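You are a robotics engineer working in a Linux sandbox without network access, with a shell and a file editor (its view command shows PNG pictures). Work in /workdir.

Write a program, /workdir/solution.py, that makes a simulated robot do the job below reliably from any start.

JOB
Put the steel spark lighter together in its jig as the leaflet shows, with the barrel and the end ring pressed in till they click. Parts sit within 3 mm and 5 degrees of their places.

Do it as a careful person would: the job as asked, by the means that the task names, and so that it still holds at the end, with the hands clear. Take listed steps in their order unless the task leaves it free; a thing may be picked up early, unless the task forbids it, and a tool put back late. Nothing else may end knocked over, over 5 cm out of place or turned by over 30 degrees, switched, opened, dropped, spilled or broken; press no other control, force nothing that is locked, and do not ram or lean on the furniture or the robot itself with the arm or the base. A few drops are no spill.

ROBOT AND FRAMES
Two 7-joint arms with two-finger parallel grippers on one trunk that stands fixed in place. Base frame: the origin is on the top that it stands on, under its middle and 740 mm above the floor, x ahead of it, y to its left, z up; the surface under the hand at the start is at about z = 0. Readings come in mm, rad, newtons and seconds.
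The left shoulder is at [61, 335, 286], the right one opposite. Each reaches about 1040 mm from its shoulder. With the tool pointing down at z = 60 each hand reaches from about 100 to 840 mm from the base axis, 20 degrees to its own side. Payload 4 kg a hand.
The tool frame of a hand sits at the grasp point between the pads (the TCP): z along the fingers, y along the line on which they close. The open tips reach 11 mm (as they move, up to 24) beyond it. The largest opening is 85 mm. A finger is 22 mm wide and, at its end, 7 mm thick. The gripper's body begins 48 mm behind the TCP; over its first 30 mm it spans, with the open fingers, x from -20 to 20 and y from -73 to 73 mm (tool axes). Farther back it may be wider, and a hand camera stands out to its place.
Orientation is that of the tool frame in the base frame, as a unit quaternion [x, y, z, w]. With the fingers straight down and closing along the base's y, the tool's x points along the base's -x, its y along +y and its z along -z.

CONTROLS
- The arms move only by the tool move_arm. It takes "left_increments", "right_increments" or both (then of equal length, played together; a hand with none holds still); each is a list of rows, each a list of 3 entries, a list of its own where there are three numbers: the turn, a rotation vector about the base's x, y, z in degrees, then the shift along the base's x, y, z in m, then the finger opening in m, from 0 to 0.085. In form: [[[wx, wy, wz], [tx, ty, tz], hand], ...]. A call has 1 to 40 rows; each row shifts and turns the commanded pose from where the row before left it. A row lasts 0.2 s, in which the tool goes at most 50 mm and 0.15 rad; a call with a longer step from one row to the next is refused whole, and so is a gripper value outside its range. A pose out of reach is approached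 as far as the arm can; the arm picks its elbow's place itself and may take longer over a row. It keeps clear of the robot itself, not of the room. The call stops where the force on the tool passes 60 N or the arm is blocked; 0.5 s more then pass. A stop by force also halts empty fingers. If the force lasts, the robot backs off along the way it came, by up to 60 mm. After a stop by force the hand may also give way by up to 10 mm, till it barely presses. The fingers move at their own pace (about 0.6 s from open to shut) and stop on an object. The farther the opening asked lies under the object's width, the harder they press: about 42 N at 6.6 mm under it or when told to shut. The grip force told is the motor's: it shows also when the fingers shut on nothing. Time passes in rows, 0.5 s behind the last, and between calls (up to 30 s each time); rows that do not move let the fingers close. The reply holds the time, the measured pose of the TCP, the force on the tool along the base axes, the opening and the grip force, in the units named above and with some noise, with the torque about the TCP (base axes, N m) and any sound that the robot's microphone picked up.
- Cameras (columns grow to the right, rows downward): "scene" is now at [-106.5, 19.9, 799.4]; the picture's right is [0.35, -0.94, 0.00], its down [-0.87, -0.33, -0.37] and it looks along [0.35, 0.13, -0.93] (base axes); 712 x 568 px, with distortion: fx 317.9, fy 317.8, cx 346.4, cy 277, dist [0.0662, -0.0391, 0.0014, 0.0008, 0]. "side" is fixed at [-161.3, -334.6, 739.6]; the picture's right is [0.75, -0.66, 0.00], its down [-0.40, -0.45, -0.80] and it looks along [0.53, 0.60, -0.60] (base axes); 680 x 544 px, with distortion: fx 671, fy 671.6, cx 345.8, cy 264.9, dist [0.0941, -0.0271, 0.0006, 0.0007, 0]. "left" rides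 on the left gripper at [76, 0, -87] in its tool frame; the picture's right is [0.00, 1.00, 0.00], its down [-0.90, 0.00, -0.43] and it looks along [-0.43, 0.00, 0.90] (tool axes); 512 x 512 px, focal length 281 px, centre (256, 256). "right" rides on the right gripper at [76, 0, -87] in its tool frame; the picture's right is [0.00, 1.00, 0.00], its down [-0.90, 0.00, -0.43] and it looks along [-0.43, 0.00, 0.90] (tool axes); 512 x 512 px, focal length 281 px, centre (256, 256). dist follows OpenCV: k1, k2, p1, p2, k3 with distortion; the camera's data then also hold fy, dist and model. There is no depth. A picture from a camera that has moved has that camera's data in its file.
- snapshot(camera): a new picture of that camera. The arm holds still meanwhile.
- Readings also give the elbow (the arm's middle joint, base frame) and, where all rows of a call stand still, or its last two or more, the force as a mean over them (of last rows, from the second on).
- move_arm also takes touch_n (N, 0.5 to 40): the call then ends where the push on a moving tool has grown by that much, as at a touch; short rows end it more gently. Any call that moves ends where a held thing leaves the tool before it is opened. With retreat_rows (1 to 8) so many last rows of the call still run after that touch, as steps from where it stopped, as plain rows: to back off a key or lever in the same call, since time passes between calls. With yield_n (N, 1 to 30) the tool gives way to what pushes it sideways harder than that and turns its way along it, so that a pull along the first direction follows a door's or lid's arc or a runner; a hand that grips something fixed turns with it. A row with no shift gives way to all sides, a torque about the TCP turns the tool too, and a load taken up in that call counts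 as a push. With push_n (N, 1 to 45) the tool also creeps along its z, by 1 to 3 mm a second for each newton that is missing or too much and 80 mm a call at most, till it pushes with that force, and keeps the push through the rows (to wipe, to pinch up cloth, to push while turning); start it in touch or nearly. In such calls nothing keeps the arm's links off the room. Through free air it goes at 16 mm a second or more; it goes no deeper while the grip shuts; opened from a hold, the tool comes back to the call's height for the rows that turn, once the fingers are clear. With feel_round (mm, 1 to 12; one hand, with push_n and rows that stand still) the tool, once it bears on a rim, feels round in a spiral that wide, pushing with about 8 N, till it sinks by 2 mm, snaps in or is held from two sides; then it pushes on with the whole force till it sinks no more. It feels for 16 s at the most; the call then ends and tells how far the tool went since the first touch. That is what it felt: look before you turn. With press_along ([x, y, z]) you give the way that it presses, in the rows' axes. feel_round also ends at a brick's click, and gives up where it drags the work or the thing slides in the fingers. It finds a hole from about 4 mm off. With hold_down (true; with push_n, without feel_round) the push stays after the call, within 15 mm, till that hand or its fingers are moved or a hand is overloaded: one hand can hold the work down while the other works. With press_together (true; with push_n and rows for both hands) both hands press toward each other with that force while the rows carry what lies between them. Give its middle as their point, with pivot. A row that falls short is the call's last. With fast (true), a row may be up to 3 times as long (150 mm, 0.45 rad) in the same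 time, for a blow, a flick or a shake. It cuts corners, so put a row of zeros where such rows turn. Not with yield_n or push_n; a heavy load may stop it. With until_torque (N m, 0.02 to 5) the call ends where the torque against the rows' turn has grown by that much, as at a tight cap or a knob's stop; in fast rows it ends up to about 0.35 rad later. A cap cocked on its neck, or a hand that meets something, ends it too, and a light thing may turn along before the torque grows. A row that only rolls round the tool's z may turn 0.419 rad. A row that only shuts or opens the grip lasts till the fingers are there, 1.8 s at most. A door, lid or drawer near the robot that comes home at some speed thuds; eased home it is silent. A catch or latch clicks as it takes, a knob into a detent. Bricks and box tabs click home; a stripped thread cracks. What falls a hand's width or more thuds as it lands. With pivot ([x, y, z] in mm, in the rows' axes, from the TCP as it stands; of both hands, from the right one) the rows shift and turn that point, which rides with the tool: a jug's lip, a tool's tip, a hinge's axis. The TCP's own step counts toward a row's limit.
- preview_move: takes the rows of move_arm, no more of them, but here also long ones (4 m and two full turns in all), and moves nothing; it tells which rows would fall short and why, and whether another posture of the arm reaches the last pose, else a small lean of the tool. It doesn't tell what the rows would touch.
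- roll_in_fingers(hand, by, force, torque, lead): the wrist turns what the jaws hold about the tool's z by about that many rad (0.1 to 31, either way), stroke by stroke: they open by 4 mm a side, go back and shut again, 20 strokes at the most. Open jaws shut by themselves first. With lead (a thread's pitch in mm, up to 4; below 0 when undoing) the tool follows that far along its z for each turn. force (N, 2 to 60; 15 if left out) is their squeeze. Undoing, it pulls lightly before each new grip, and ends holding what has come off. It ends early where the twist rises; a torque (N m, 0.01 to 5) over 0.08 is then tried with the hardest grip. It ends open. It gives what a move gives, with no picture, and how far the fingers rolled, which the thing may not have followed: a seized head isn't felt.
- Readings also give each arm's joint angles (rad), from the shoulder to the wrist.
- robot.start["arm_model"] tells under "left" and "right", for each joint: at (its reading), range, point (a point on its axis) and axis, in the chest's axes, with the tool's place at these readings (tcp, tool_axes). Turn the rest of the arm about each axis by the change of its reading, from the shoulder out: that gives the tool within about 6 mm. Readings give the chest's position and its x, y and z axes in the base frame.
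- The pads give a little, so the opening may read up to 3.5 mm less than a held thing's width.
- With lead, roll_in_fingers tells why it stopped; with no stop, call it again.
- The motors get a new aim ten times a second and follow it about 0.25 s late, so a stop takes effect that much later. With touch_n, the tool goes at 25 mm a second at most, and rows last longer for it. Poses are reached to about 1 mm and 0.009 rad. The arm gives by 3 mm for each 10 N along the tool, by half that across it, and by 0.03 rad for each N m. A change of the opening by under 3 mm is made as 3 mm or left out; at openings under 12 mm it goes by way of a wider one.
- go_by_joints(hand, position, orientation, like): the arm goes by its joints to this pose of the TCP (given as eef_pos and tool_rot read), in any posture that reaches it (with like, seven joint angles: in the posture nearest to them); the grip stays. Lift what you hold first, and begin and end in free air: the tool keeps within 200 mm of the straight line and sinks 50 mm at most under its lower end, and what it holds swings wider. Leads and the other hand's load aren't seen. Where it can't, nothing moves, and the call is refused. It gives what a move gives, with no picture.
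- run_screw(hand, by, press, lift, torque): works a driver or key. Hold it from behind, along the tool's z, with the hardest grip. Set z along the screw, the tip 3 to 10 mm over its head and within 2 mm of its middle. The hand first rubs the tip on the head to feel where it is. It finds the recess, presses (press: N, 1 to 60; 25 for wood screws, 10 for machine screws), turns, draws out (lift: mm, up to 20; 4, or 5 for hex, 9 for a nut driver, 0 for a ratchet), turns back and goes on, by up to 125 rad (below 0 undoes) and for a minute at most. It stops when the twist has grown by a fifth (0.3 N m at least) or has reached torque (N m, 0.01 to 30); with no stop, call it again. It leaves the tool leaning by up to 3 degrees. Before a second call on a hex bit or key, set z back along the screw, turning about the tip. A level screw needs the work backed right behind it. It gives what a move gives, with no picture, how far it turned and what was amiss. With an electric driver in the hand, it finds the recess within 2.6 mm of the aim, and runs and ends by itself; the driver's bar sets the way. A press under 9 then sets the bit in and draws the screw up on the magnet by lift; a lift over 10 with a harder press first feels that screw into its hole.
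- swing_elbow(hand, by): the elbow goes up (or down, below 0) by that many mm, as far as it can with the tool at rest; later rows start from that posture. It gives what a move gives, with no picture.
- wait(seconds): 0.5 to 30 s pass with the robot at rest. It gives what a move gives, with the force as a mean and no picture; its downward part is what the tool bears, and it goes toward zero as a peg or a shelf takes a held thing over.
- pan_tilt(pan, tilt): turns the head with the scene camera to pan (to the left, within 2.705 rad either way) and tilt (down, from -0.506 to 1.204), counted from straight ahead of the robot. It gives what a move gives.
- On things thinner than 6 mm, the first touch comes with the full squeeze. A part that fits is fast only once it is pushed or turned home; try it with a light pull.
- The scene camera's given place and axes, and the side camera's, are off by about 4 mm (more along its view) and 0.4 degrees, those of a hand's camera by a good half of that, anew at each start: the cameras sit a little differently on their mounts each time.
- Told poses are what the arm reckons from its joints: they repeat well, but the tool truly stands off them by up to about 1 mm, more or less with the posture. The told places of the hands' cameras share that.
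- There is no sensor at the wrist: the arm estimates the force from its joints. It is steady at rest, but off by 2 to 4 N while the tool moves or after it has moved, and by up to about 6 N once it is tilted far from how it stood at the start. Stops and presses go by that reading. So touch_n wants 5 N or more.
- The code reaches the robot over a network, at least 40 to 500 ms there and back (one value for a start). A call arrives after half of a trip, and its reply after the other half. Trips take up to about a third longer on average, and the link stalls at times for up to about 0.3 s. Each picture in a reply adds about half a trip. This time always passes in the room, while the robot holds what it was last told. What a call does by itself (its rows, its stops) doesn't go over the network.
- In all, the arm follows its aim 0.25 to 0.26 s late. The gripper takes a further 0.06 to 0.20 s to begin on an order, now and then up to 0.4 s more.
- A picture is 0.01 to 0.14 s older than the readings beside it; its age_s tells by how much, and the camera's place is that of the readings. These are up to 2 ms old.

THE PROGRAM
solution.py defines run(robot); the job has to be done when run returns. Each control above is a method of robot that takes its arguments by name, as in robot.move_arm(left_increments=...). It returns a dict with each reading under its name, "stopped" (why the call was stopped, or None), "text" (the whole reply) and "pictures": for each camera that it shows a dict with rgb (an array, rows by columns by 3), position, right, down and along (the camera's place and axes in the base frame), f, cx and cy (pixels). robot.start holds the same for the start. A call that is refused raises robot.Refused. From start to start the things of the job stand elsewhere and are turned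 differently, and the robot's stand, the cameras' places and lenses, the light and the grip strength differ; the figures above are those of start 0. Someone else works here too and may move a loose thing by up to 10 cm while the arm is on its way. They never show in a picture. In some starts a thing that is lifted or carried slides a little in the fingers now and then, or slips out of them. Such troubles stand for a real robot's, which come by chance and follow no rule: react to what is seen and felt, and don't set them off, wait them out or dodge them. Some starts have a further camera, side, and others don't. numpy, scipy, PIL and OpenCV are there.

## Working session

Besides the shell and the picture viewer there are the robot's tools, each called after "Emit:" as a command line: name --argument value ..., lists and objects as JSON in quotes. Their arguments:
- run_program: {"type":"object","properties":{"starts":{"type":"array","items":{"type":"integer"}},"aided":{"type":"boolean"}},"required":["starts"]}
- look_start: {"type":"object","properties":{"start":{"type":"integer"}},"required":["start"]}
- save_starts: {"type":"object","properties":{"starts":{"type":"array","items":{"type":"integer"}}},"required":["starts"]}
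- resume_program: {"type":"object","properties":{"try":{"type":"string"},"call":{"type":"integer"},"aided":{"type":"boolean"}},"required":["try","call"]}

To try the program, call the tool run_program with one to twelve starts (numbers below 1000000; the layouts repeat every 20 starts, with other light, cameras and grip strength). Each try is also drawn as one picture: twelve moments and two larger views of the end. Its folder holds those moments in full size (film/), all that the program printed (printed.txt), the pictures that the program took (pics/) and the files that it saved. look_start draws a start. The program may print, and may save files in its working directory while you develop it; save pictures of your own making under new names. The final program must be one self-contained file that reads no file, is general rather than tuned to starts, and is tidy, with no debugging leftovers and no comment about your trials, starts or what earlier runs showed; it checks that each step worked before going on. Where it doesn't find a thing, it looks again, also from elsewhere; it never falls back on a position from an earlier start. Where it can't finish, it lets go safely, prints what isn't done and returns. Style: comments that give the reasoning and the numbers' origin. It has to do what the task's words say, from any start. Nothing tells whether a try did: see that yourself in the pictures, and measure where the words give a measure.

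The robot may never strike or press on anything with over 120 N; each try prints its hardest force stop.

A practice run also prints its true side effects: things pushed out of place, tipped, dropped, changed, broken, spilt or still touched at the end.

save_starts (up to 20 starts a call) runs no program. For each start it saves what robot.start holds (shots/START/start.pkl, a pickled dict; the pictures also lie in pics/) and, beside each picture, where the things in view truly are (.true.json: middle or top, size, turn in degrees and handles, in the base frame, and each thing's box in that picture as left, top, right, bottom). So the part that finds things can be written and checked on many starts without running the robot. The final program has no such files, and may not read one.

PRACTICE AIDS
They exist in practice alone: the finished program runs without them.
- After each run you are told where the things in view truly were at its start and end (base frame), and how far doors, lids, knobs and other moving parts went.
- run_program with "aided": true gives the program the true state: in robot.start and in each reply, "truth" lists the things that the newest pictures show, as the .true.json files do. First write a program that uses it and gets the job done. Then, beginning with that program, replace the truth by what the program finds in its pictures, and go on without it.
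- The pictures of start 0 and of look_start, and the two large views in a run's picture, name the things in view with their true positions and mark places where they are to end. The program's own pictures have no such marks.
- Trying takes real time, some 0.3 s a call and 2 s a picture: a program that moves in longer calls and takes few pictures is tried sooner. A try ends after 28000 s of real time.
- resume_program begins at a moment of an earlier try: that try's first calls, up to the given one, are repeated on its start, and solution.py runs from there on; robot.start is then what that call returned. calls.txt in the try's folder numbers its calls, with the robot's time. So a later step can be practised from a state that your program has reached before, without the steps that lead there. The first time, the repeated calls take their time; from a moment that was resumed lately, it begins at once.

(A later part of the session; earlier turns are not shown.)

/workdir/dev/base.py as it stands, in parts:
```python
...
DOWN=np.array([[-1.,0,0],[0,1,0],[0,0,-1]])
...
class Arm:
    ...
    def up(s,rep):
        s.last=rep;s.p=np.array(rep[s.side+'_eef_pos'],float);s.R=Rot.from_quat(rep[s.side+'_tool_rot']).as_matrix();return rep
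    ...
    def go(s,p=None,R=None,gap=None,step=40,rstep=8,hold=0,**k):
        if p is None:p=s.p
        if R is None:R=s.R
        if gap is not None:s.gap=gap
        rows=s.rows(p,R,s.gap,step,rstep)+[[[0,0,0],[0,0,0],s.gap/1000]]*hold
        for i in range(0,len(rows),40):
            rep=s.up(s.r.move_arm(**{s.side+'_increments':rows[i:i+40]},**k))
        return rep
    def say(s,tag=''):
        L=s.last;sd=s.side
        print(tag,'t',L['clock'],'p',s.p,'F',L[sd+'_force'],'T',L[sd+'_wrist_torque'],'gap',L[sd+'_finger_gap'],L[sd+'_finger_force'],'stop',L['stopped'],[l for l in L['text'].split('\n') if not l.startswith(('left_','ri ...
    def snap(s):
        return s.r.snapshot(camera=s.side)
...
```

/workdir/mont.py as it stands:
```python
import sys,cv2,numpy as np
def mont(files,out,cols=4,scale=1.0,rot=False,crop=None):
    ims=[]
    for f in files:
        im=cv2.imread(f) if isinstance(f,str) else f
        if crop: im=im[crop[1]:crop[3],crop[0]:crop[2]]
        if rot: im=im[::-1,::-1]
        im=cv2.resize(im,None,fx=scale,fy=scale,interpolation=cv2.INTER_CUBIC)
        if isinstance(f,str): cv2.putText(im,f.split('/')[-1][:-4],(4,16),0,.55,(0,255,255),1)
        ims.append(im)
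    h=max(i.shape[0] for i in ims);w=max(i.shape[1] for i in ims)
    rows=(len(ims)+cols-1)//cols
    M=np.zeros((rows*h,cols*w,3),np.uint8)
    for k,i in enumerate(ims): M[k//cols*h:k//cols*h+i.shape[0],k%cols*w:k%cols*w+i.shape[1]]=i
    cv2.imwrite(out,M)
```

View /workdir/a.png

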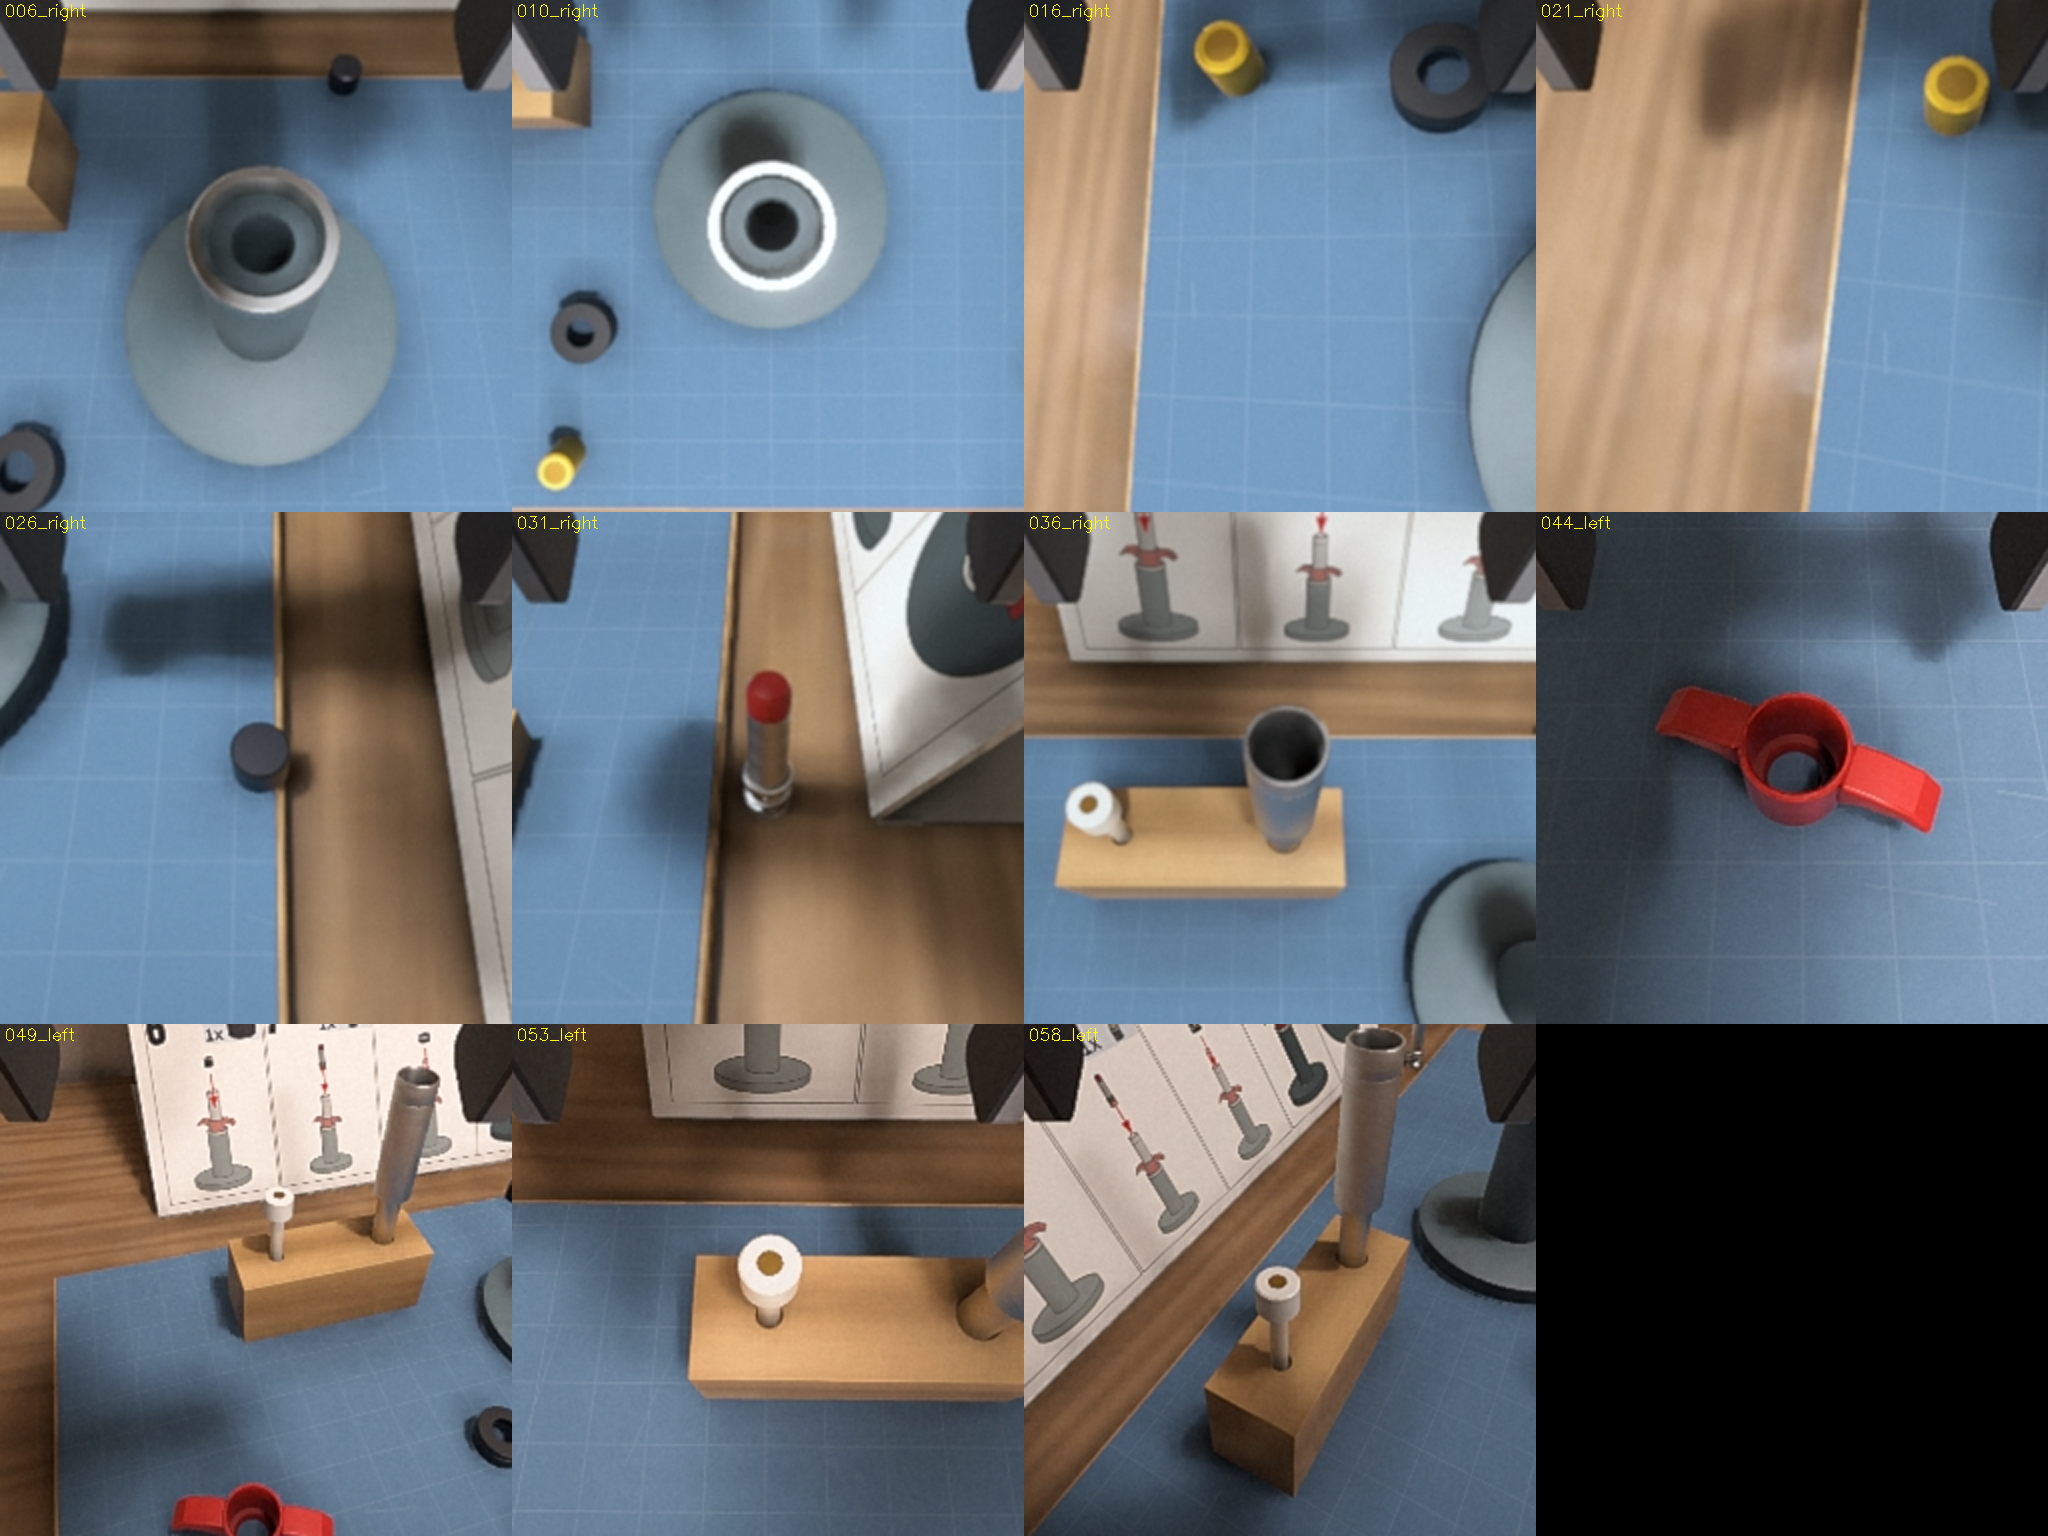

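View /workdir/runs/003_start0/film.png

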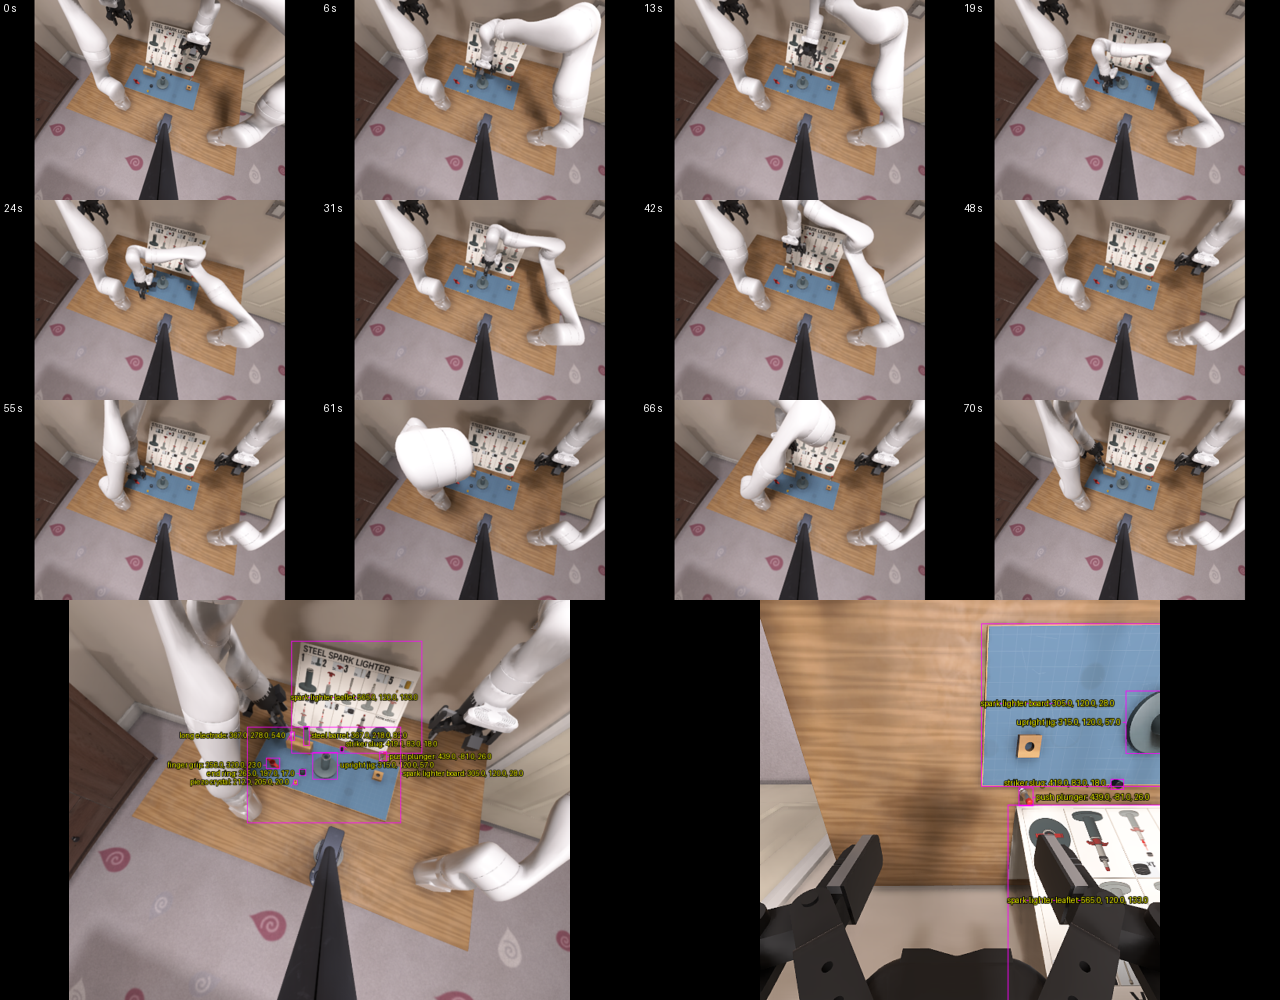

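```bash
cd /workdir; cat dev/base.py > solution.py; cat >> solution.py <<'E'
def run(robot):
    np.set_printoptions(precision=3,suppress=True)
    A=Arm(robot,'right')
    A.go([300,-60,120],DOWN)
    def raw(rows,tag,**k):
        p0=A.p.copy();t0=A.last['clock']
        A.up(robot.move_arm(right_increments=rows,**k))
        L=A.last
        print(tag,'p',A.p,'d',A.p-p0,'rot',Rot.from_matrix(A.R@DOWN.T).as_rotvec(degrees=True),'F',L['right_force'],'gap',L['right_finger_gap'],L['right_finger_force'],'dt %.1f'%(L['clock']-t0),L['stopped'],[l for l in L['text'].split('\n') if not l.startswith(('left_','right','clock','chest','head'))])
    Z=[0,0,0]
    for i in range(2): raw([[Z,Z,.085]]*2,'zero')
    for i in range(4): raw([[Z,[.0003,0,0],.085]],'x+.3')
    for i in range(4): raw([[Z,[-.0003,0,0],.085]],'x-.3')
    for i in range(3): raw([[Z,[0,.001,0],.085]],'y+1')
    for i in range(2): raw([[Z,[0,-.001,0],.085]],'y-1')
    for i in range(2): raw([[Z,[0,0,-.01],.085]]*2,'z-20')
    for i in range(2): raw([[Z,[0,0,.01],.085]]*2,'z+20')
    for i in range(2): raw([[[0,.3,0],Z,.085]],'ry.3')
    for i in range(2): raw([[[0,-.3,0],Z,.085]],'ry-.3')
    for g in (0,14,25,45,65,85):
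        A.go([300,-60,50],DOWN,gap=g,hold=3);A.say('gap')
        A.snap()
        raw([[Z,[0,0,-.001],g/1000]]*40,'touch',touch_n=6)
        raw([[Z,Z,g/1000]]*3,'rest')
        raw([[Z,[0,0,.001],g/1000]]*1,'up1')
    print(robot.preview_move(right_increments=[[[0,0,170],Z,.085],[Z,[-.3,0,0],.085]]))
E
```

```text
(no output)
```

Emit:
run_program --starts '[0]'

```text
start 0: the program ran to its end; ended at 75 s after 55 calls; force stops 0; side effects: none; picture: runs/004_start0/film.png
truly, at the start (base frame, mm): finger grip middle [256.0, 320.0, 23.0], turned 69.0 degrees; long electrode middle [367.0, 278.0, 54.0], turned -90.0 degrees; piezo crystal middle [212.0, 205.0, 20.0], turned -91.0 degrees; striker slug middle [419.0, 83.0, 18.0], turned 100.0 degrees; push plunger middle [439.0, -81.0, 26.0], turned 89.0 degrees; steel barrel middle [367.0, 218.0, 82.0], turned -90.0 degrees; end ring middle [265.0, 197.0, 17.0], turned -124.0 degrees; upright jig middle [315.0, 120.0, 57.0], turned -90.0 degrees; spark lighter leaflet middle [565.0, 120.0, 133.0], turned -90.0 degrees; spark lighter board middle [305.0, 120.0, 28.0], turned -90.0 degrees
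truly, at the end (base frame, mm): finger grip middle [256.0, 320.0, 23.0], turned 69.0 degrees; long electrode middle [367.0, 278.0, 54.0], turned -90.0 degrees; piezo crystal middle [212.0, 205.0, 20.0], turned -91.0 degrees; striker slug middle [419.0, 83.0, 18.0], turned 100.0 degrees; push plunger middle [439.0, -81.0, 26.0], turned 89.0 degrees; steel barrel middle [367.0, 218.0, 82.0], turned -90.0 degrees; end ring middle [265.0, 197.0, 17.0], turned -124.0 degrees; upright jig middle [315.0, 120.0, 57.0], turned -90.0 degrees; spark lighter board middle [305.0, 120.0, 28.0], turned -90.0 degrees; spark lighter leaflet middle [565.0, 120.0, 133.0], turned -90.0 degrees
ded pose now lies on the row's line, as far along as the tool got ["stopped in row 20 (right hand): the force on the tool changed by as much as was asked; the commanded pose now lies on the row's line, as far along as the tool got"]
rest p [300.  -60.   33.1] d [0.1 0.  0. ] rot [ 0.115 -0.115  0.   ] F [-0.7, -1.1, 1.3] gap 44.8 0.2 dt 1.2 None []
up1 p [300.  -60.2  33.9] d [ 0.  -0.2  0.8] rot [ 0.115 -0.115  0.   ] F [-1.4, -1.3, 1.1] gap 44.8 0.0 dt 0.9 None []
gap t 56.1 p [299.5 -61.   49.5] F [0.2, -0.5, -0.9] T [0.04, -0.06, -0.26] gap 64.8 0.1 stop None ["right joints allow a turn about the tool's z of: [6.283, -1.92]"]
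touch p [299.7 -60.8  28.6] d [  0.2   0.2 -20.9] rot [-0.115  0.     0.   ] F [-1.0, -0.8, 0.4] gap 64.8 0.1 dt 5.8 stopped in row 25 (right hand): the force on the tool changed by as much as was asked; the commanded pose now lies on the row's line, as far along as the tool got ["stopped in row 25 (right hand): the force on the tool changed by as much as was asked; the commanded pose now lies on the row's line, as far along as the tool got"]
rest p [299.8 -60.6  28.6] d [0.1 0.2 0. ] rot [0. 0. 0.] F [-1.3, -0.8, -0.4] gap 64.8 0.0 dt 1.2 None []
up1 p [299.6 -60.3  29.9] d [-0.2  0.3  1.3] rot [0. 0. 0.] F [0.1, 0.4, 0.8] gap 64.8 0.0 dt 0.8 None []
gap t 65.5 p [300.4 -60.5  49.1] F [0.1, -0.9, -0.9] T [0.14, -0.04, -0.26] gap 84.8 0.2 stop None ["right joints allow a turn about the tool's z of: [6.283, -1.92]"]
touch p [300.5 -59.4  22.1] d [  0.1   1.1 -27. ] rot [0. 0. 0.] F [1.5, 0.0, 1.4] gap 84.8 0.3 dt 7.1 stopped in row 31 (right hand): the force on the tool changed by as much as was asked; the commanded pose now lies on the row's line, as far along as the tool got ["stopped in row 31 (right hand): the force on the tool changed by as much as was asked; the commanded pose now lies on the row's line, as far along as the tool got"]
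rest p [300.5 -59.4  22.1] d [0. 0. 0.] rot [0. 0. 0.] F [1.6, 0.0, 1.5] gap 84.8 0.2 dt 1.2 None []
up1 p [300.1 -59.8  23.1] d [-0.4 -0.4  1. ] rot [0. 0. 0.] F [0.2, -1.4, 0.9] gap 84.8 0.0 dt 0.8 None []
{'stopped': None, 'text': 'right hand would fall short: row 1, 2 (row 1: joint 6, 7 at its end (1 is at the shoulder); short by 0.0 mm and 0.82 rad; no clear posture reaches the last pose from here)', 'right hand would fall short': 'row 1, 2 (row 1: joint 6, 7 at its end (1 is at the shoulder); short by 0.0 mm and 0.82 rad; no clear posture reaches the last pose from here)', 'pictures': {}}
```

```bash
cd /workdir; cut -c1-150 runs/004_start0/printed.txt | head -44
```

```text
zero p [299.7 -60.7 120. ] d [0.4 0.2 0.3] rot [0. 0. 0.] F [-0.5, -0.2, -0.8] gap 85.3 0.0 dt 1.0 None []
zero p [299.7 -60.7 120. ] d [0. 0. 0.] rot [0. 0. 0.] F [-0.5, -0.1, -0.8] gap 85.3 0.0 dt 1.1 None []
x+.3 p [299.7 -60.7 120. ] d [0. 0. 0.] rot [0. 0. 0.] F [-0.4, -0.1, -0.8] gap 85.3 0.0 dt 0.8 None []
x+.3 p [301.  -60.3 120.1] d [1.3 0.4 0.1] rot [0. 0. 0.] F [0.2, -0.3, -0.8] gap 85.3 0.0 dt 0.8 None []
x+.3 p [300.9 -60.3 120. ] d [-0.1  0.  -0.1] rot [0. 0. 0.] F [0.2, -0.2, -0.9] gap 85.3 0.0 dt 0.9 None []
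x+.3 p [300.9 -60.3 120.1] d [0.  0.  0.1] rot [0. 0. 0.] F [0.1, -0.2, -0.9] gap 85.3 0.1 dt 0.8 None []
x-.3 p [300.9 -60.3 120.1] d [0. 0. 0.] rot [0. 0. 0.] F [0.1, -0.3, -0.9] gap 85.3 0.0 dt 0.8 None []
x-.3 p [300.9 -60.3 120.1] d [0. 0. 0.] rot [0. 0. 0.] F [0.1, -0.3, -0.8] gap 85.3 0.0 dt 0.9 None []
x-.3 p [300.9 -60.3 120.1] d [0. 0. 0.] rot [0. 0. 0.] F [0.2, -0.3, -0.8] gap 85.3 0.1 dt 0.8 None []
x-.3 p [300.  -60.6 120.2] d [-0.9 -0.3  0.1] rot [0. 0. 0.] F [0.3, -0.2, -1.7] gap 85.3 0.0 dt 0.8 None []
y+1 p [299.4 -59.5 120. ] d [-0.6  1.1 -0.2] rot [0. 0. 0.] F [0.8, 1.3, 0.3] gap 85.3 0.1 dt 0.9 None []
y+1 p [300.2 -58.3 120. ] d [0.8 1.2 0. ] rot [0. 0. 0.] F [0.0, 0.0, 1.2] gap 85.3 0.2 dt 0.8 None []
y+1 p [299.8 -57.4 119.8] d [-0.4  0.9 -0.2] rot [0. 0. 0.] F [0.0, 0.6, 0.1] gap 85.3 0.0 dt 0.8 None []
y-1 p [300.1 -58.4 119.5] d [ 0.3 -1.  -0.3] rot [0. 0. 0.] F [-1.6, -1.1, 0.2] gap 85.3 0.0 dt 0.8 None []
y-1 p [300.4 -59.3 120. ] d [ 0.3 -0.9  0.5] rot [0. 0. 0.] F [-1.5, -1.0, 0.1] gap 85.3 0.0 dt 0.9 None []
z-20 p [299.7 -59.5  99.4] d [ -0.7  -0.2 -20.6] rot [0.    0.115 0.   ] F [-0.4, -1.9, -0.7] gap 85.3 0.0 dt 1.0 None []
z-20 p [299.5 -59.2  79.5] d [ -0.2   0.3 -19.9] rot [0. 0. 0.] F [-0.2, -0.7, -1.3] gap 85.3 0.1 dt 1.0 None []
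z+20 p [300.  -59.9 100. ] d [ 0.5 -0.7 20.5] rot [0. 0. 0.] F [-0.1, 0.6, -1.6] gap 85.3 0.1 dt 1.0 None []
z+20 p [299.8 -59.6 120.3] d [-0.2  0.3 20.3] rot [0.115 0.    0.   ] F [-0.1, -0.3, -1.5] gap 85.3 0.1 dt 1.0 None []
ry.3 p [299.8 -59.6 119.9] d [ 0.   0.  -0.4] rot [0. 0. 0.] F [-0.2, -0.2, -1.6] gap 85.3 0.0 dt 0.9 None []
ry.3 p [299.9 -59.3 119.9] d [0.1 0.3 0. ] rot [-0.115  0.458  0.   ] F [-0.5, -0.9, 1.2] gap 85.3 0.0 dt 0.8 None []
ry-.3 p [299.9 -59.3 119.9] d [0. 0. 0.] rot [-0.115  0.458  0.   ] F [-0.6, -0.8, 1.2] gap 85.3 0.1 dt 0.8 None []
ry-.3 p [299.8 -59.5 119.9] d [-0.1 -0.2  0. ] rot [0. 0. 0.] F [0.3, -0.7, 0.3] gap 85.3 0.0 dt 0.9 None []
gap t 23.9 p [299.7 -59.5  49.8] F [0.2, -1.6, -0.8] T [0.29, -0.15, -0.03] gap 0.0 33.2 stop None ["right joints allow a turn about the tool's z of: 
touch p [300.  -59.4  34.9] d [  0.3   0.1 -14.9] rot [-0.115  0.115  0.   ] F [0.9, -0.7, 1.2] gap 0.0 33.4 dt 4.3 stopped in row 17 (right hand): th
rest p [300.  -59.3  34.9] d [0.  0.1 0. ] rot [-0.115  0.115  0.   ] F [0.9, -0.7, 0.9] gap 0.0 33.6 dt 1.3 None []
up1 p [300.1 -59.3  36.1] d [0.1 0.  1.2] rot [-0.115  0.115  0.   ] F [1.1, -1.4, -0.5] gap 0.0 33.8 dt 0.8 None []
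gap t 31.7 p [300.  -60.4  49.9] F [0.9, -0.4, -0.8] T [0.18, 0.03, -0.2] gap 14.0 0.1 stop None ["right joints allow a turn about the tool's z of: [6
touch p [300.2 -60.4  35.4] d [  0.2   0.  -14.5] rot [0.    0.115 0.   ] F [0.2, -1.4, 2.3] gap 14.0 0.1 dt 4.4 stopped in row 17 (right hand): the f
rest p [300.3 -60.3  35.4] d [0.1 0.1 0. ] rot [0. 0. 0.] F [0.6, -1.1, 1.9] gap 14.0 0.1 dt 1.3 None []
up1 p [300.1 -60.2  36.3] d [-0.2  0.1  0.9] rot [0. 0. 0.] F [0.0, 0.0, 0.3] gap 14.0 0.0 dt 0.8 None []
gap t 39.6 p [299.5 -60.6  49.8] F [0.2, -0.5, -0.7] T [-0.02, -0.23, -0.2] gap 24.8 0.0 stop None ["right joints allow a turn about the tool's z of: 
touch p [300.2 -59.9  34.7] d [  0.7   0.7 -15.1] rot [0.115 0.    0.   ] F [0.2, -1.5, 0.9] gap 24.8 0.4 dt 4.6 stopped in row 18 (right hand): the f
rest p [300.2 -59.9  34.7] d [0. 0. 0.] rot [ 0.115 -0.115  0.   ] F [0.0, -1.5, 0.7] gap 24.8 0.0 dt 1.2 None []
up1 p [300.  -59.7  36. ] d [-0.2  0.2  1.3] rot [ 0.115 -0.115  0.   ] F [-0.1, -0.9, 1.8] gap 24.8 0.1 dt 0.8 None []
gap t 47.7 p [299.6 -60.6  49.9] F [0.3, -1.2, 0.3] T [0.13, -0.01, -0.25] gap 44.8 0.1 stop None ["right joints allow a turn about the tool's z of: [
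touch p [299.9 -60.   33.1] d [  0.3   0.6 -16.8] rot [0.115 0.    0.   ] F [-0.7, -1.1, 1.5] gap 44.8 0.2 dt 4.9 stopped in row 20 (right hand): the 
rest p [300.  -60.   33.1] d [0.1 0.  0. ] rot [ 0.115 -0.115  0.   ] F [-0.7, -1.1, 1.3] gap 44.8 0.2 dt 1.2 None []
up1 p [300.  -60.2  33.9] d [ 0.  -0.2  0.8] rot [ 0.115 -0.115  0.   ] F [-1.4, -1.3, 1.1] gap 44.8 0.0 dt 0.9 None []
gap t 56.1 p [299.5 -61.   49.5] F [0.2, -0.5, -0.9] T [0.04, -0.06, -0.26] gap 64.8 0.1 stop None ["right joints allow a turn about the tool's z of: 
touch p [299.7 -60.8  28.6] d [  0.2   0.2 -20.9] rot [-0.115  0.     0.   ] F [-1.0, -0.8, 0.4] gap 64.8 0.1 dt 5.8 stopped in row 25 (right hand): t
rest p [299.8 -60.6  28.6] d [0.1 0.2 0. ] rot [0. 0. 0.] F [-1.3, -0.8, -0.4] gap 64.8 0.0 dt 1.2 None []
up1 p [299.6 -60.3  29.9] d [-0.2  0.3  1.3] rot [0. 0. 0.] F [0.1, 0.4, 0.8] gap 64.8 0.0 dt 0.8 None []
gap t 65.5 p [300.4 -60.5  49.1] F [0.1, -0.9, -0.9] T [0.14, -0.04, -0.26] gap 84.8 0.2 stop None ["right joints allow a turn about the tool's z of: 
```

```bash
cd /workdir; cat > dev/base.py <<'E'
import numpy as np, cv2, pickle
from scipy.spatial.transform import Rotation as Rot
np.set_printoptions(precision=2,suppress=True)
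DOWN=np.array([[-1.,0,0],[0,1,0],[0,0,-1]])
def Rz(a): return Rot.from_euler('z',a,degrees=True).as_matrix()
def Ry(a): return Rot.from_euler('y',a,degrees=True).as_matrix()
def Rx(a): return Rot.from_euler('x',a,degrees=True).as_matrix()
class Arm:
    def __init__(s,robot,side):
        s.r=robot;s.side=side;s.up(robot.start);s.gap=min(85,s.last[side+'_finger_gap']);s.cp=s.p.copy();s.cR=s.R.copy()
    def up(s,rep):
        s.last=rep;s.p=np.array(rep[s.side+'_eef_pos'],float);s.R=Rot.from_quat(rep[s.side+'_tool_rot']).as_matrix();return rep
    def go(s,p=None,R=None,gap=None,step=40,rstep=8,hold=0,**k):
        p=s.cp if p is None else np.array(p,float)
        if R is None:R=s.cR
        if gap is not None:s.gap=gap
        d=p-s.cp; w=Rot.from_matrix(R@s.cR.T).as_rotvec(degrees=True)
        n=max(1,int(np.ceil(max(np.linalg.norm(d)/step,np.linalg.norm(w)/rstep))))
        rows=[[list(w/n),list(d/n/1000),s.gap/1000]]*n+[[[0,0,0],[0,0,0],s.gap/1000]]*hold
        for i in range(0,len(rows),40):
            rep=s.up(s.r.move_arm(**{s.side+'_increments':rows[i:i+40]},**k))
            if rep['stopped']: break
        if 'out of reach' in rep['text']: s.say('REACH')
        if rep['stopped'] or 'out of reach' in rep['text'] or 'push_n' in k:
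            if rep['stopped'] and np.linalg.norm(d)>0 and 'push_n' not in k:
                u=d/np.linalg.norm(d); s.cp=s.cp+u*((s.p-s.cp)@u); s.cR=R
            else: s.cp=s.p.copy();s.cR=s.R.copy()
        else: s.cp=p.copy();s.cR=R
        return rep
    def fine(s,p,tol=.25,n=5):
        s.go(p,hold=1)
        for i in range(n):
            e=p-s.p
            if np.linalg.norm(e[:2])<tol: break
            s.go(s.cp+e*[1,1,0]*.8,hold=1)
    def dz(s,d,**k): return s.go(s.cp+[0,0,d],**k)
    def say(s,tag=''):
        L=s.last;sd=s.side
        print(tag,'t',L['clock'],'p',s.p,'F',L[sd+'_force'],'T',L[sd+'_wrist_torque'],'gap',L[sd+'_finger_gap'],L[sd+'_finger_force'],[l[:200] for l in L['text'].split('\n') if not l.startswith(('left_','right_','clock','chest','head','left joints','right joints'))])
    def snap(s):
        return s.r.snapshot(camera=s.side)
    def campose(s,target,dist,R,off=(0,0)):
        along=R@np.array([-.43,0,.903]);down=R@np.array([-.903,0,-.43]);right=R@np.array([0,1.,0])
        v=along+off[0]*right+off[1]*down;v/=np.linalg.norm(v)
        return np.array(target)-dist*v-R@np.array([76,0,-87.])
E
cat dev/base.py > solution.py; cat >> solution.py <<'E'
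def run(robot):
    A=Arm(robot,'right');B=Arm(robot,'left')
    T={o['name'].split()[-1]:o for o in robot.start['truth']}
    C={k:np.array(o['centre']) for k,o in T.items()}
    J=C['jig']
    TIP=24
    def tr(rep,n):
        for o in rep['truth']:
            if n in o['name']: print('   truth',o['name'],o['centre'],o['yaw'],o['tilt'],o['foot_top_z'])
    def watch(n,z):
        RB=Rz(-100)@Ry(-50)@DOWN
        B.go(B.campose([J[0],J[1],z],260,RB,(0,-.1)),RB)
        A.snap(); tr(B.snap(),n); B.go(B.cp+[0,150,100])
    def pick(n,ztip,yaw,w,zs=260):
        c=C[n]
        A.go([A.cp[0],A.cp[1],zs]);A.go([c[0],c[1],zs],Rz(yaw)@DOWN,gap=w+16)
        A.go([c[0],c[1],ztip+TIP+25]);A.snap();A.fine(np.array([c[0],c[1],ztip+TIP]));A.say('at '+n)
        A.go(gap=0,hold=3);A.say('gripped');A.snap()
        A.dz(20,step=10);A.go([A.cp[0],A.cp[1],zs+60*(n in('barrel','electrode'))]);A.say('lifted')
    B.go([400,560,300])
    # grip: closing axis across the wings
    y=(T['grip']['yaw']+90)%180-90
    pick('grip',11+9,y,24)
    A.go([J[0],J[1],260],Rz(-90)@DOWN)
    A.fine(np.array([J[0],J[1],103+9+TIP+4]));watch('grip',110)
    A.dz(-14,step=1,touch_n=6);A.say('touch');tr(A.snap(),'grip')
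    A.go(gap=40,hold=2);A.dz(40);watch('grip',110)
    pick('barrel',153-30,0,19)
    A.go([J[0],J[1],A.cp[2]],DOWN)
    A.fine(np.array([J[0],J[1],122+112+TIP+4]));watch('barrel',130)
    A.dz(-100,step=3,touch_n=7);A.say('touch');watch('barrel',130)
    A.dz(-10,step=.5,touch_n=35);A.say('press');watch('barrel',130)
    A.go(gap=40,hold=2);A.dz(40);watch('barrel',150)
E
```

```text
(no output)
```

Emit:
run_program --starts '[14]' --aided true

```text
start 14: the program ran to its end; ended at 127 s after 75 calls; force stops 0; side effects: none; picture: runs/005_start14/film.png
truly, at the start (base frame, mm): finger grip middle [239.0, -12.0, 23.0], turned 96.0 degrees; long electrode middle [368.0, 278.0, 54.0], turned -90.0 degrees; piezo crystal middle [202.0, 259.0, 20.0], turned 155.0 degrees; striker slug middle [295.0, -136.0, 18.0], turned -97.0 degrees; push plunger middle [379.0, 42.0, 37.0], turned 161.0 degrees; steel barrel middle [367.0, 218.0, 82.0], turned -90.0 degrees; end ring middle [228.0, 176.0, 17.0], turned 28.0 degrees; spark lighter leaflet middle [546.0, 143.0, 133.0], turned -91.0 degrees; upright jig middle [315.0, 120.0, 57.0], turned -90.0 degrees; spark lighter board middle [305.0, 120.0, 28.0], turned -90.0 degrees
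truly, at the end (base frame, mm): finger grip middle [316.0, 120.0, 109.0], turned 90.0 degrees; long electrode middle [368.0, 278.0, 54.0], turned -90.0 degrees; piezo crystal middle [202.0, 259.0, 20.0], turned 155.0 degrees; striker slug middle [295.0, -136.0, 18.0], turned -97.0 degrees; push plunger middle [379.0, 42.0, 37.0], turned 161.0 degrees; steel barrel middle [316.0, 121.0, 97.0], turned -81.0 degrees; end ring middle [228.0, 176.0, 17.0], turned 28.0 degrees; upright jig middle [315.0, 120.0, 57.0], turned -90.0 degrees; spark lighter board middle [305.0, 120.0, 28.0], turned -90.0 degrees; spark lighter leaflet middle [546.0, 143.0, 133.0], turned -91.0 degrees
at grip t 16.9 p [239.3 -12.4  43.8] F [0.1, 1.3, -0.6] T [-0.17, 0.19, -0.04] gap 40.6 0.0 []
gripped t 19.0 p [239.2 -11.9  43.8] F [0.6, 1.0, 0.0] T [-0.06, 0.22, -0.05] gap 24.2 32.7 []
lifted t 23.1 p [238.6 -12.8 260.4] F [-1.4, 1.2, -0.4] T [-0.2, -0.07, -0.12] gap 24.2 32.9 []
   truth finger grip [315.0, 119.0, 119.0] 91.0 0 [107.0, 131.0]
touch t 45.0 p [315.  120.3 129.9] F [-1.4, 2.6, 1.8] T [-0.38, -0.09, -0.04] gap 24.2 32.6 ["stopped in row 14 (right hand): the force on the tool changed by as much as was asked; the commanded pose now lies on the row's line, as far along as the tool got"]
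   truth finger grip [315.0, 120.0, 109.0] 91.0 0 [97.0, 121.0]
   truth finger grip [315.0, 120.0, 109.0] 91.0 0 [97.0, 121.0]
at barrel t 69.8 p [366.4 217.  146.9] F [-1.0, 2.0, -0.7] T [-0.4, 0.01, -0.18] gap 34.7 0.0 []
gripped t 72.0 p [366.3 217.1 146.6] F [-0.7, 2.1, -0.9] T [-0.38, 0.05, -0.18] gap 18.7 32.9 []
lifted t 75.8 p [366.6 217.4 320.2] F [-2.3, 1.3, -0.4] T [-0.07, -0.27, -0.03] gap 18.7 33.1 []
   truth steel barrel [316.0, 120.0, 197.0] -81.0 0 [126.0, 268.0]
touch t 99.4 p [314.9 119.9 163.1] F [-2.3, 0.6, 0.7] T [-0.13, -0.17, 0.04] gap 18.7 32.7 []
   truth steel barrel [315.0, 120.0, 99.0] -81.0 0 [28.0, 170.0]
press t 111.2 p [315.  121.  161.7] F [-3.6, -2.5, 15.9] T [-0.29, -0.01, 0.04] gap 18.7 33.1 []
   truth steel barrel [316.0, 121.0, 97.0] -81.0 0 [26.0, 168.0]
   truth steel barrel [316.0, 121.0, 97.0] -81.0 0 [26.0, 168.0]
```

```bash
cd /workdir; python3 -c "
from mont import *; import glob
f=[x for x in sorted(glob.glob('runs/005_start14/pics/*.png')) if '/000' not in x];print(len(f))
mont(f,'a.png',6,1.3,True,(128,130,384,420))"
```

```text
17
```

View /workdir/a.png

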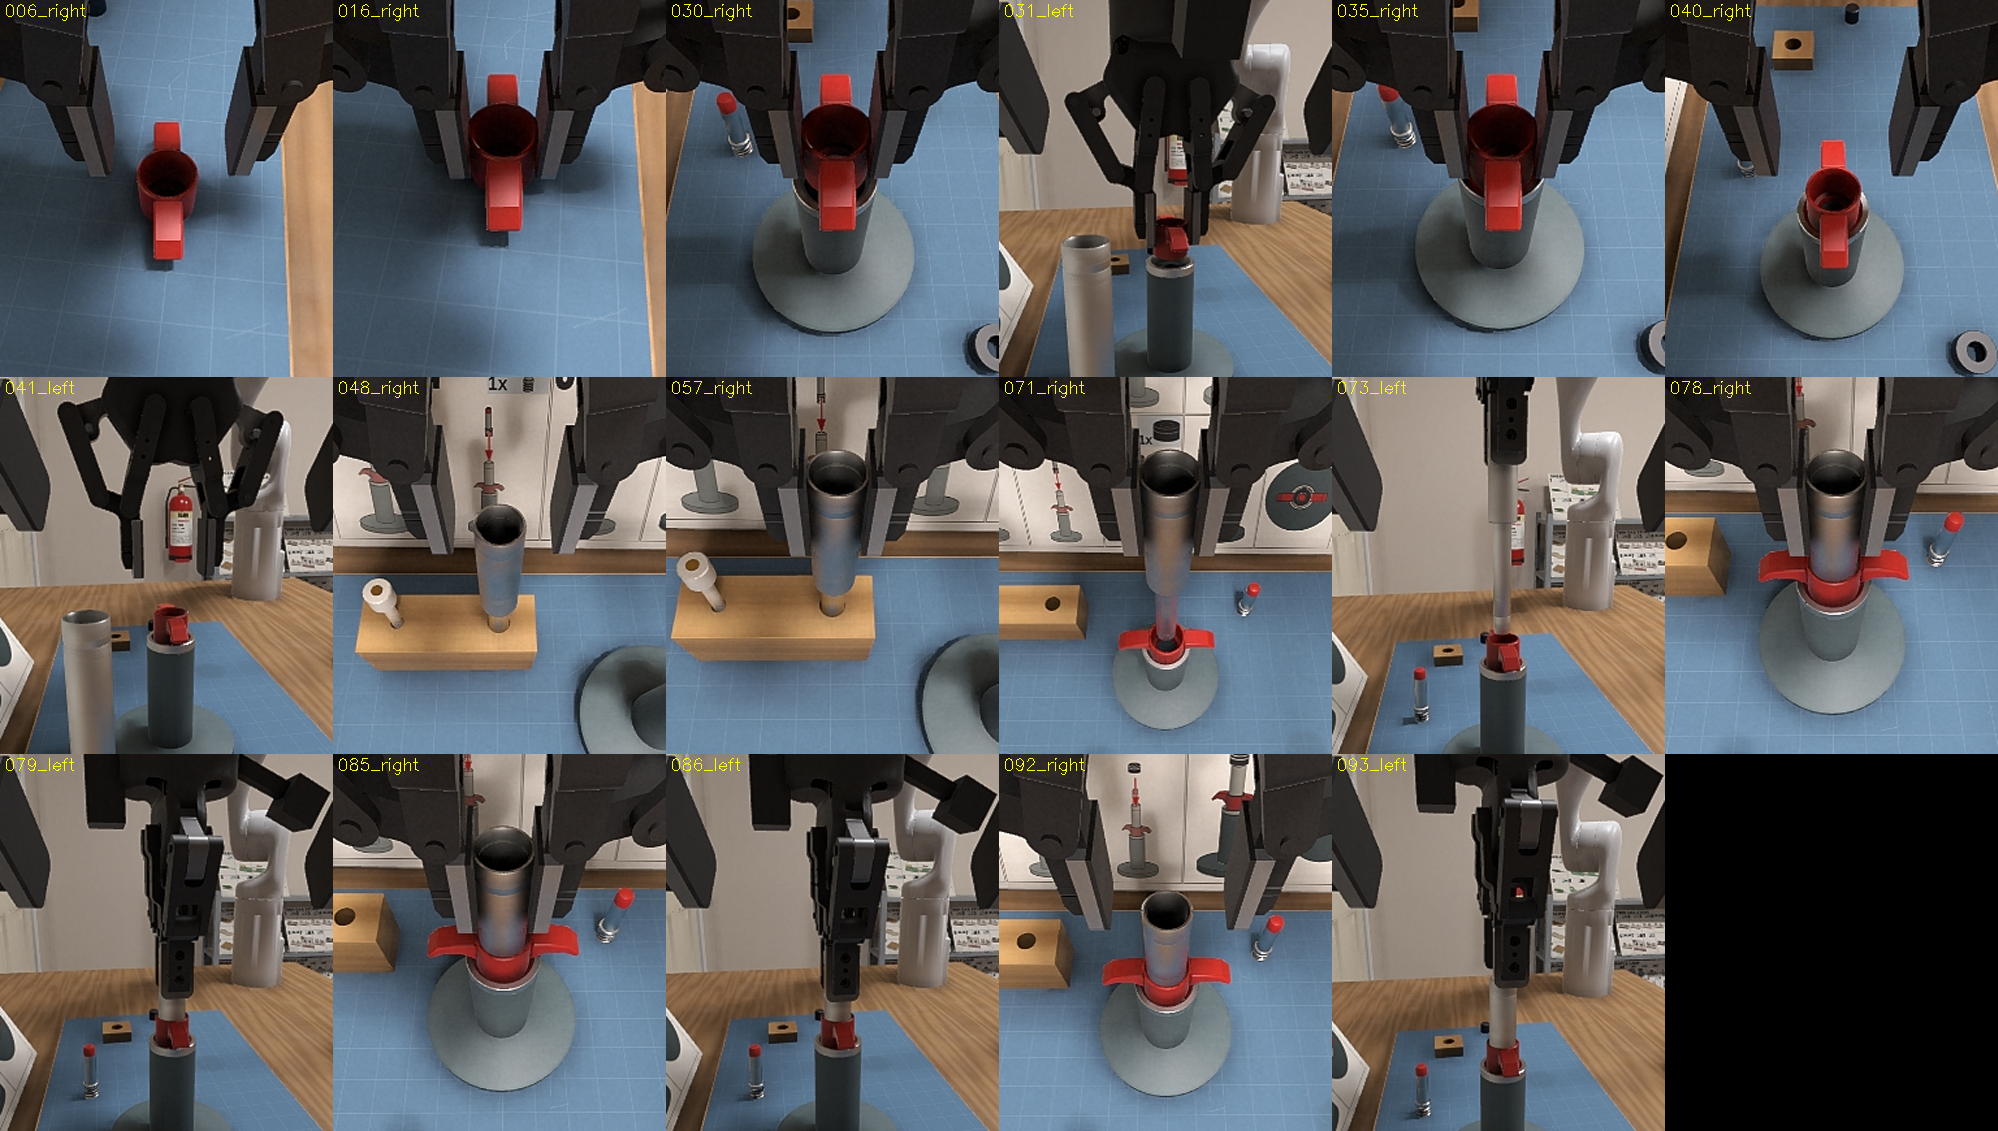

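```bash
cd /workdir; tail -22 runs/005_start14/calls.txt; cat dev/base.py > solution.py; cat >> solution.py <<'E'
def run(robot):
    A=Arm(robot,'right');B=Arm(robot,'left')
    C={'electrode':[367.6,278,54],'crystal':[202,259,20],'slug':[295,-136,18],'plunger':[379,42,37],'ring':[228,176,17]}
    J=np.array([315.3,120.3,0])
    TIP=24.2
    def tr(rep,n):
        for o in rep['truth']:
            if n in o['name']: print('   truth',o['name'],o['centre'],o['yaw'],o['tilt'],o['foot_top_z'])
    def watch(n,z):
        RB=Rz(-100)@Ry(-50)@DOWN
        B.go(B.campose([J[0],J[1],z],260,RB,(0,-.1)),RB)
        tr(A.snap(),n); B.snap(); B.go(B.cp+[0,200,100])
    def pick(n,ztip,yaw,w,zs=260):
        c=C[n]
        A.go([A.cp[0],A.cp[1],zs]);A.go([c[0],c[1],zs],Rz(yaw)@DOWN,gap=w+16)
        A.go([c[0],c[1],ztip+TIP+25]);A.snap();A.fine(np.array([c[0],c[1],ztip+TIP]));A.say('at '+n)
        A.go(gap=0,hold=3);A.say('gripped');A.snap()
        A.dz(20,step=10);A.go([A.cp[0],A.cp[1],zs+60*(n in('barrel','electrode'))]);A.say('lifted')
    A.go([J[0],J[1],210],gap=0,hold=3)
    A.dz(-20,step=1,touch_n=6);A.say('touch top')
    A.go(hold=10,push_n=40);A.say('push40');print(A.last['text']);tr(A.snap(),'barrel')
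    A.dz(20)
    for n,top,h,g in (('electrode',97,86,9),('crystal',29,18,8),('slug',25,14,7),('plunger',64,53,22)):
        pick(n,top-g,0,14)
        A.go([J[0],J[1],A.cp[2]],DOWN)
        A.fine(np.array([J[0],J[1],168+h-g+TIP+3]));watch(n,170)
        A.go([A.cp[0],A.cp[1],168+TIP+1],step=2,touch_n=6);A.say('in');tr(A.snap(),n)
        A.go(gap=30,hold=3);A.say('released');A.dz(30);watch(n,170)
    pick('ring',23-8,0,25)
    A.go([J[0],J[1],A.cp[2]],DOWN)
    A.fine(np.array([J[0],J[1],200+4+TIP]));watch('ring',190)
    A.dz(-50,step=2,touch_n=6);A.say('touch');watch('ring',180)
    A.go(hold=10,push_n=40);A.say('push40');print(A.last['text']);watch('ring',180)
    A.go(gap=45,hold=3);A.dz(50);watch('',170)
E
```

```text
54 84.7 s move_arm
55 86.1 s move_arm
56 88.2 s move_arm
57 88.7 s snapshot
58 89.4 s snapshot
59 91.6 s move_arm
60 99.4 s move_arm
61 102.1 s move_arm
62 102.6 s snapshot
63 103.3 s snapshot
64 106.3 s move_arm
65 111.2 s move_arm
66 113.9 s move_arm
67 114.4 s snapshot
68 115.2 s snapshot
69 117.5 s move_arm
70 119.9 s move_arm
71 121.1 s move_arm
72 123.1 s move_arm
73 123.5 s snapshot
74 124.2 s snapshot
75 127.2 s move_arm
```

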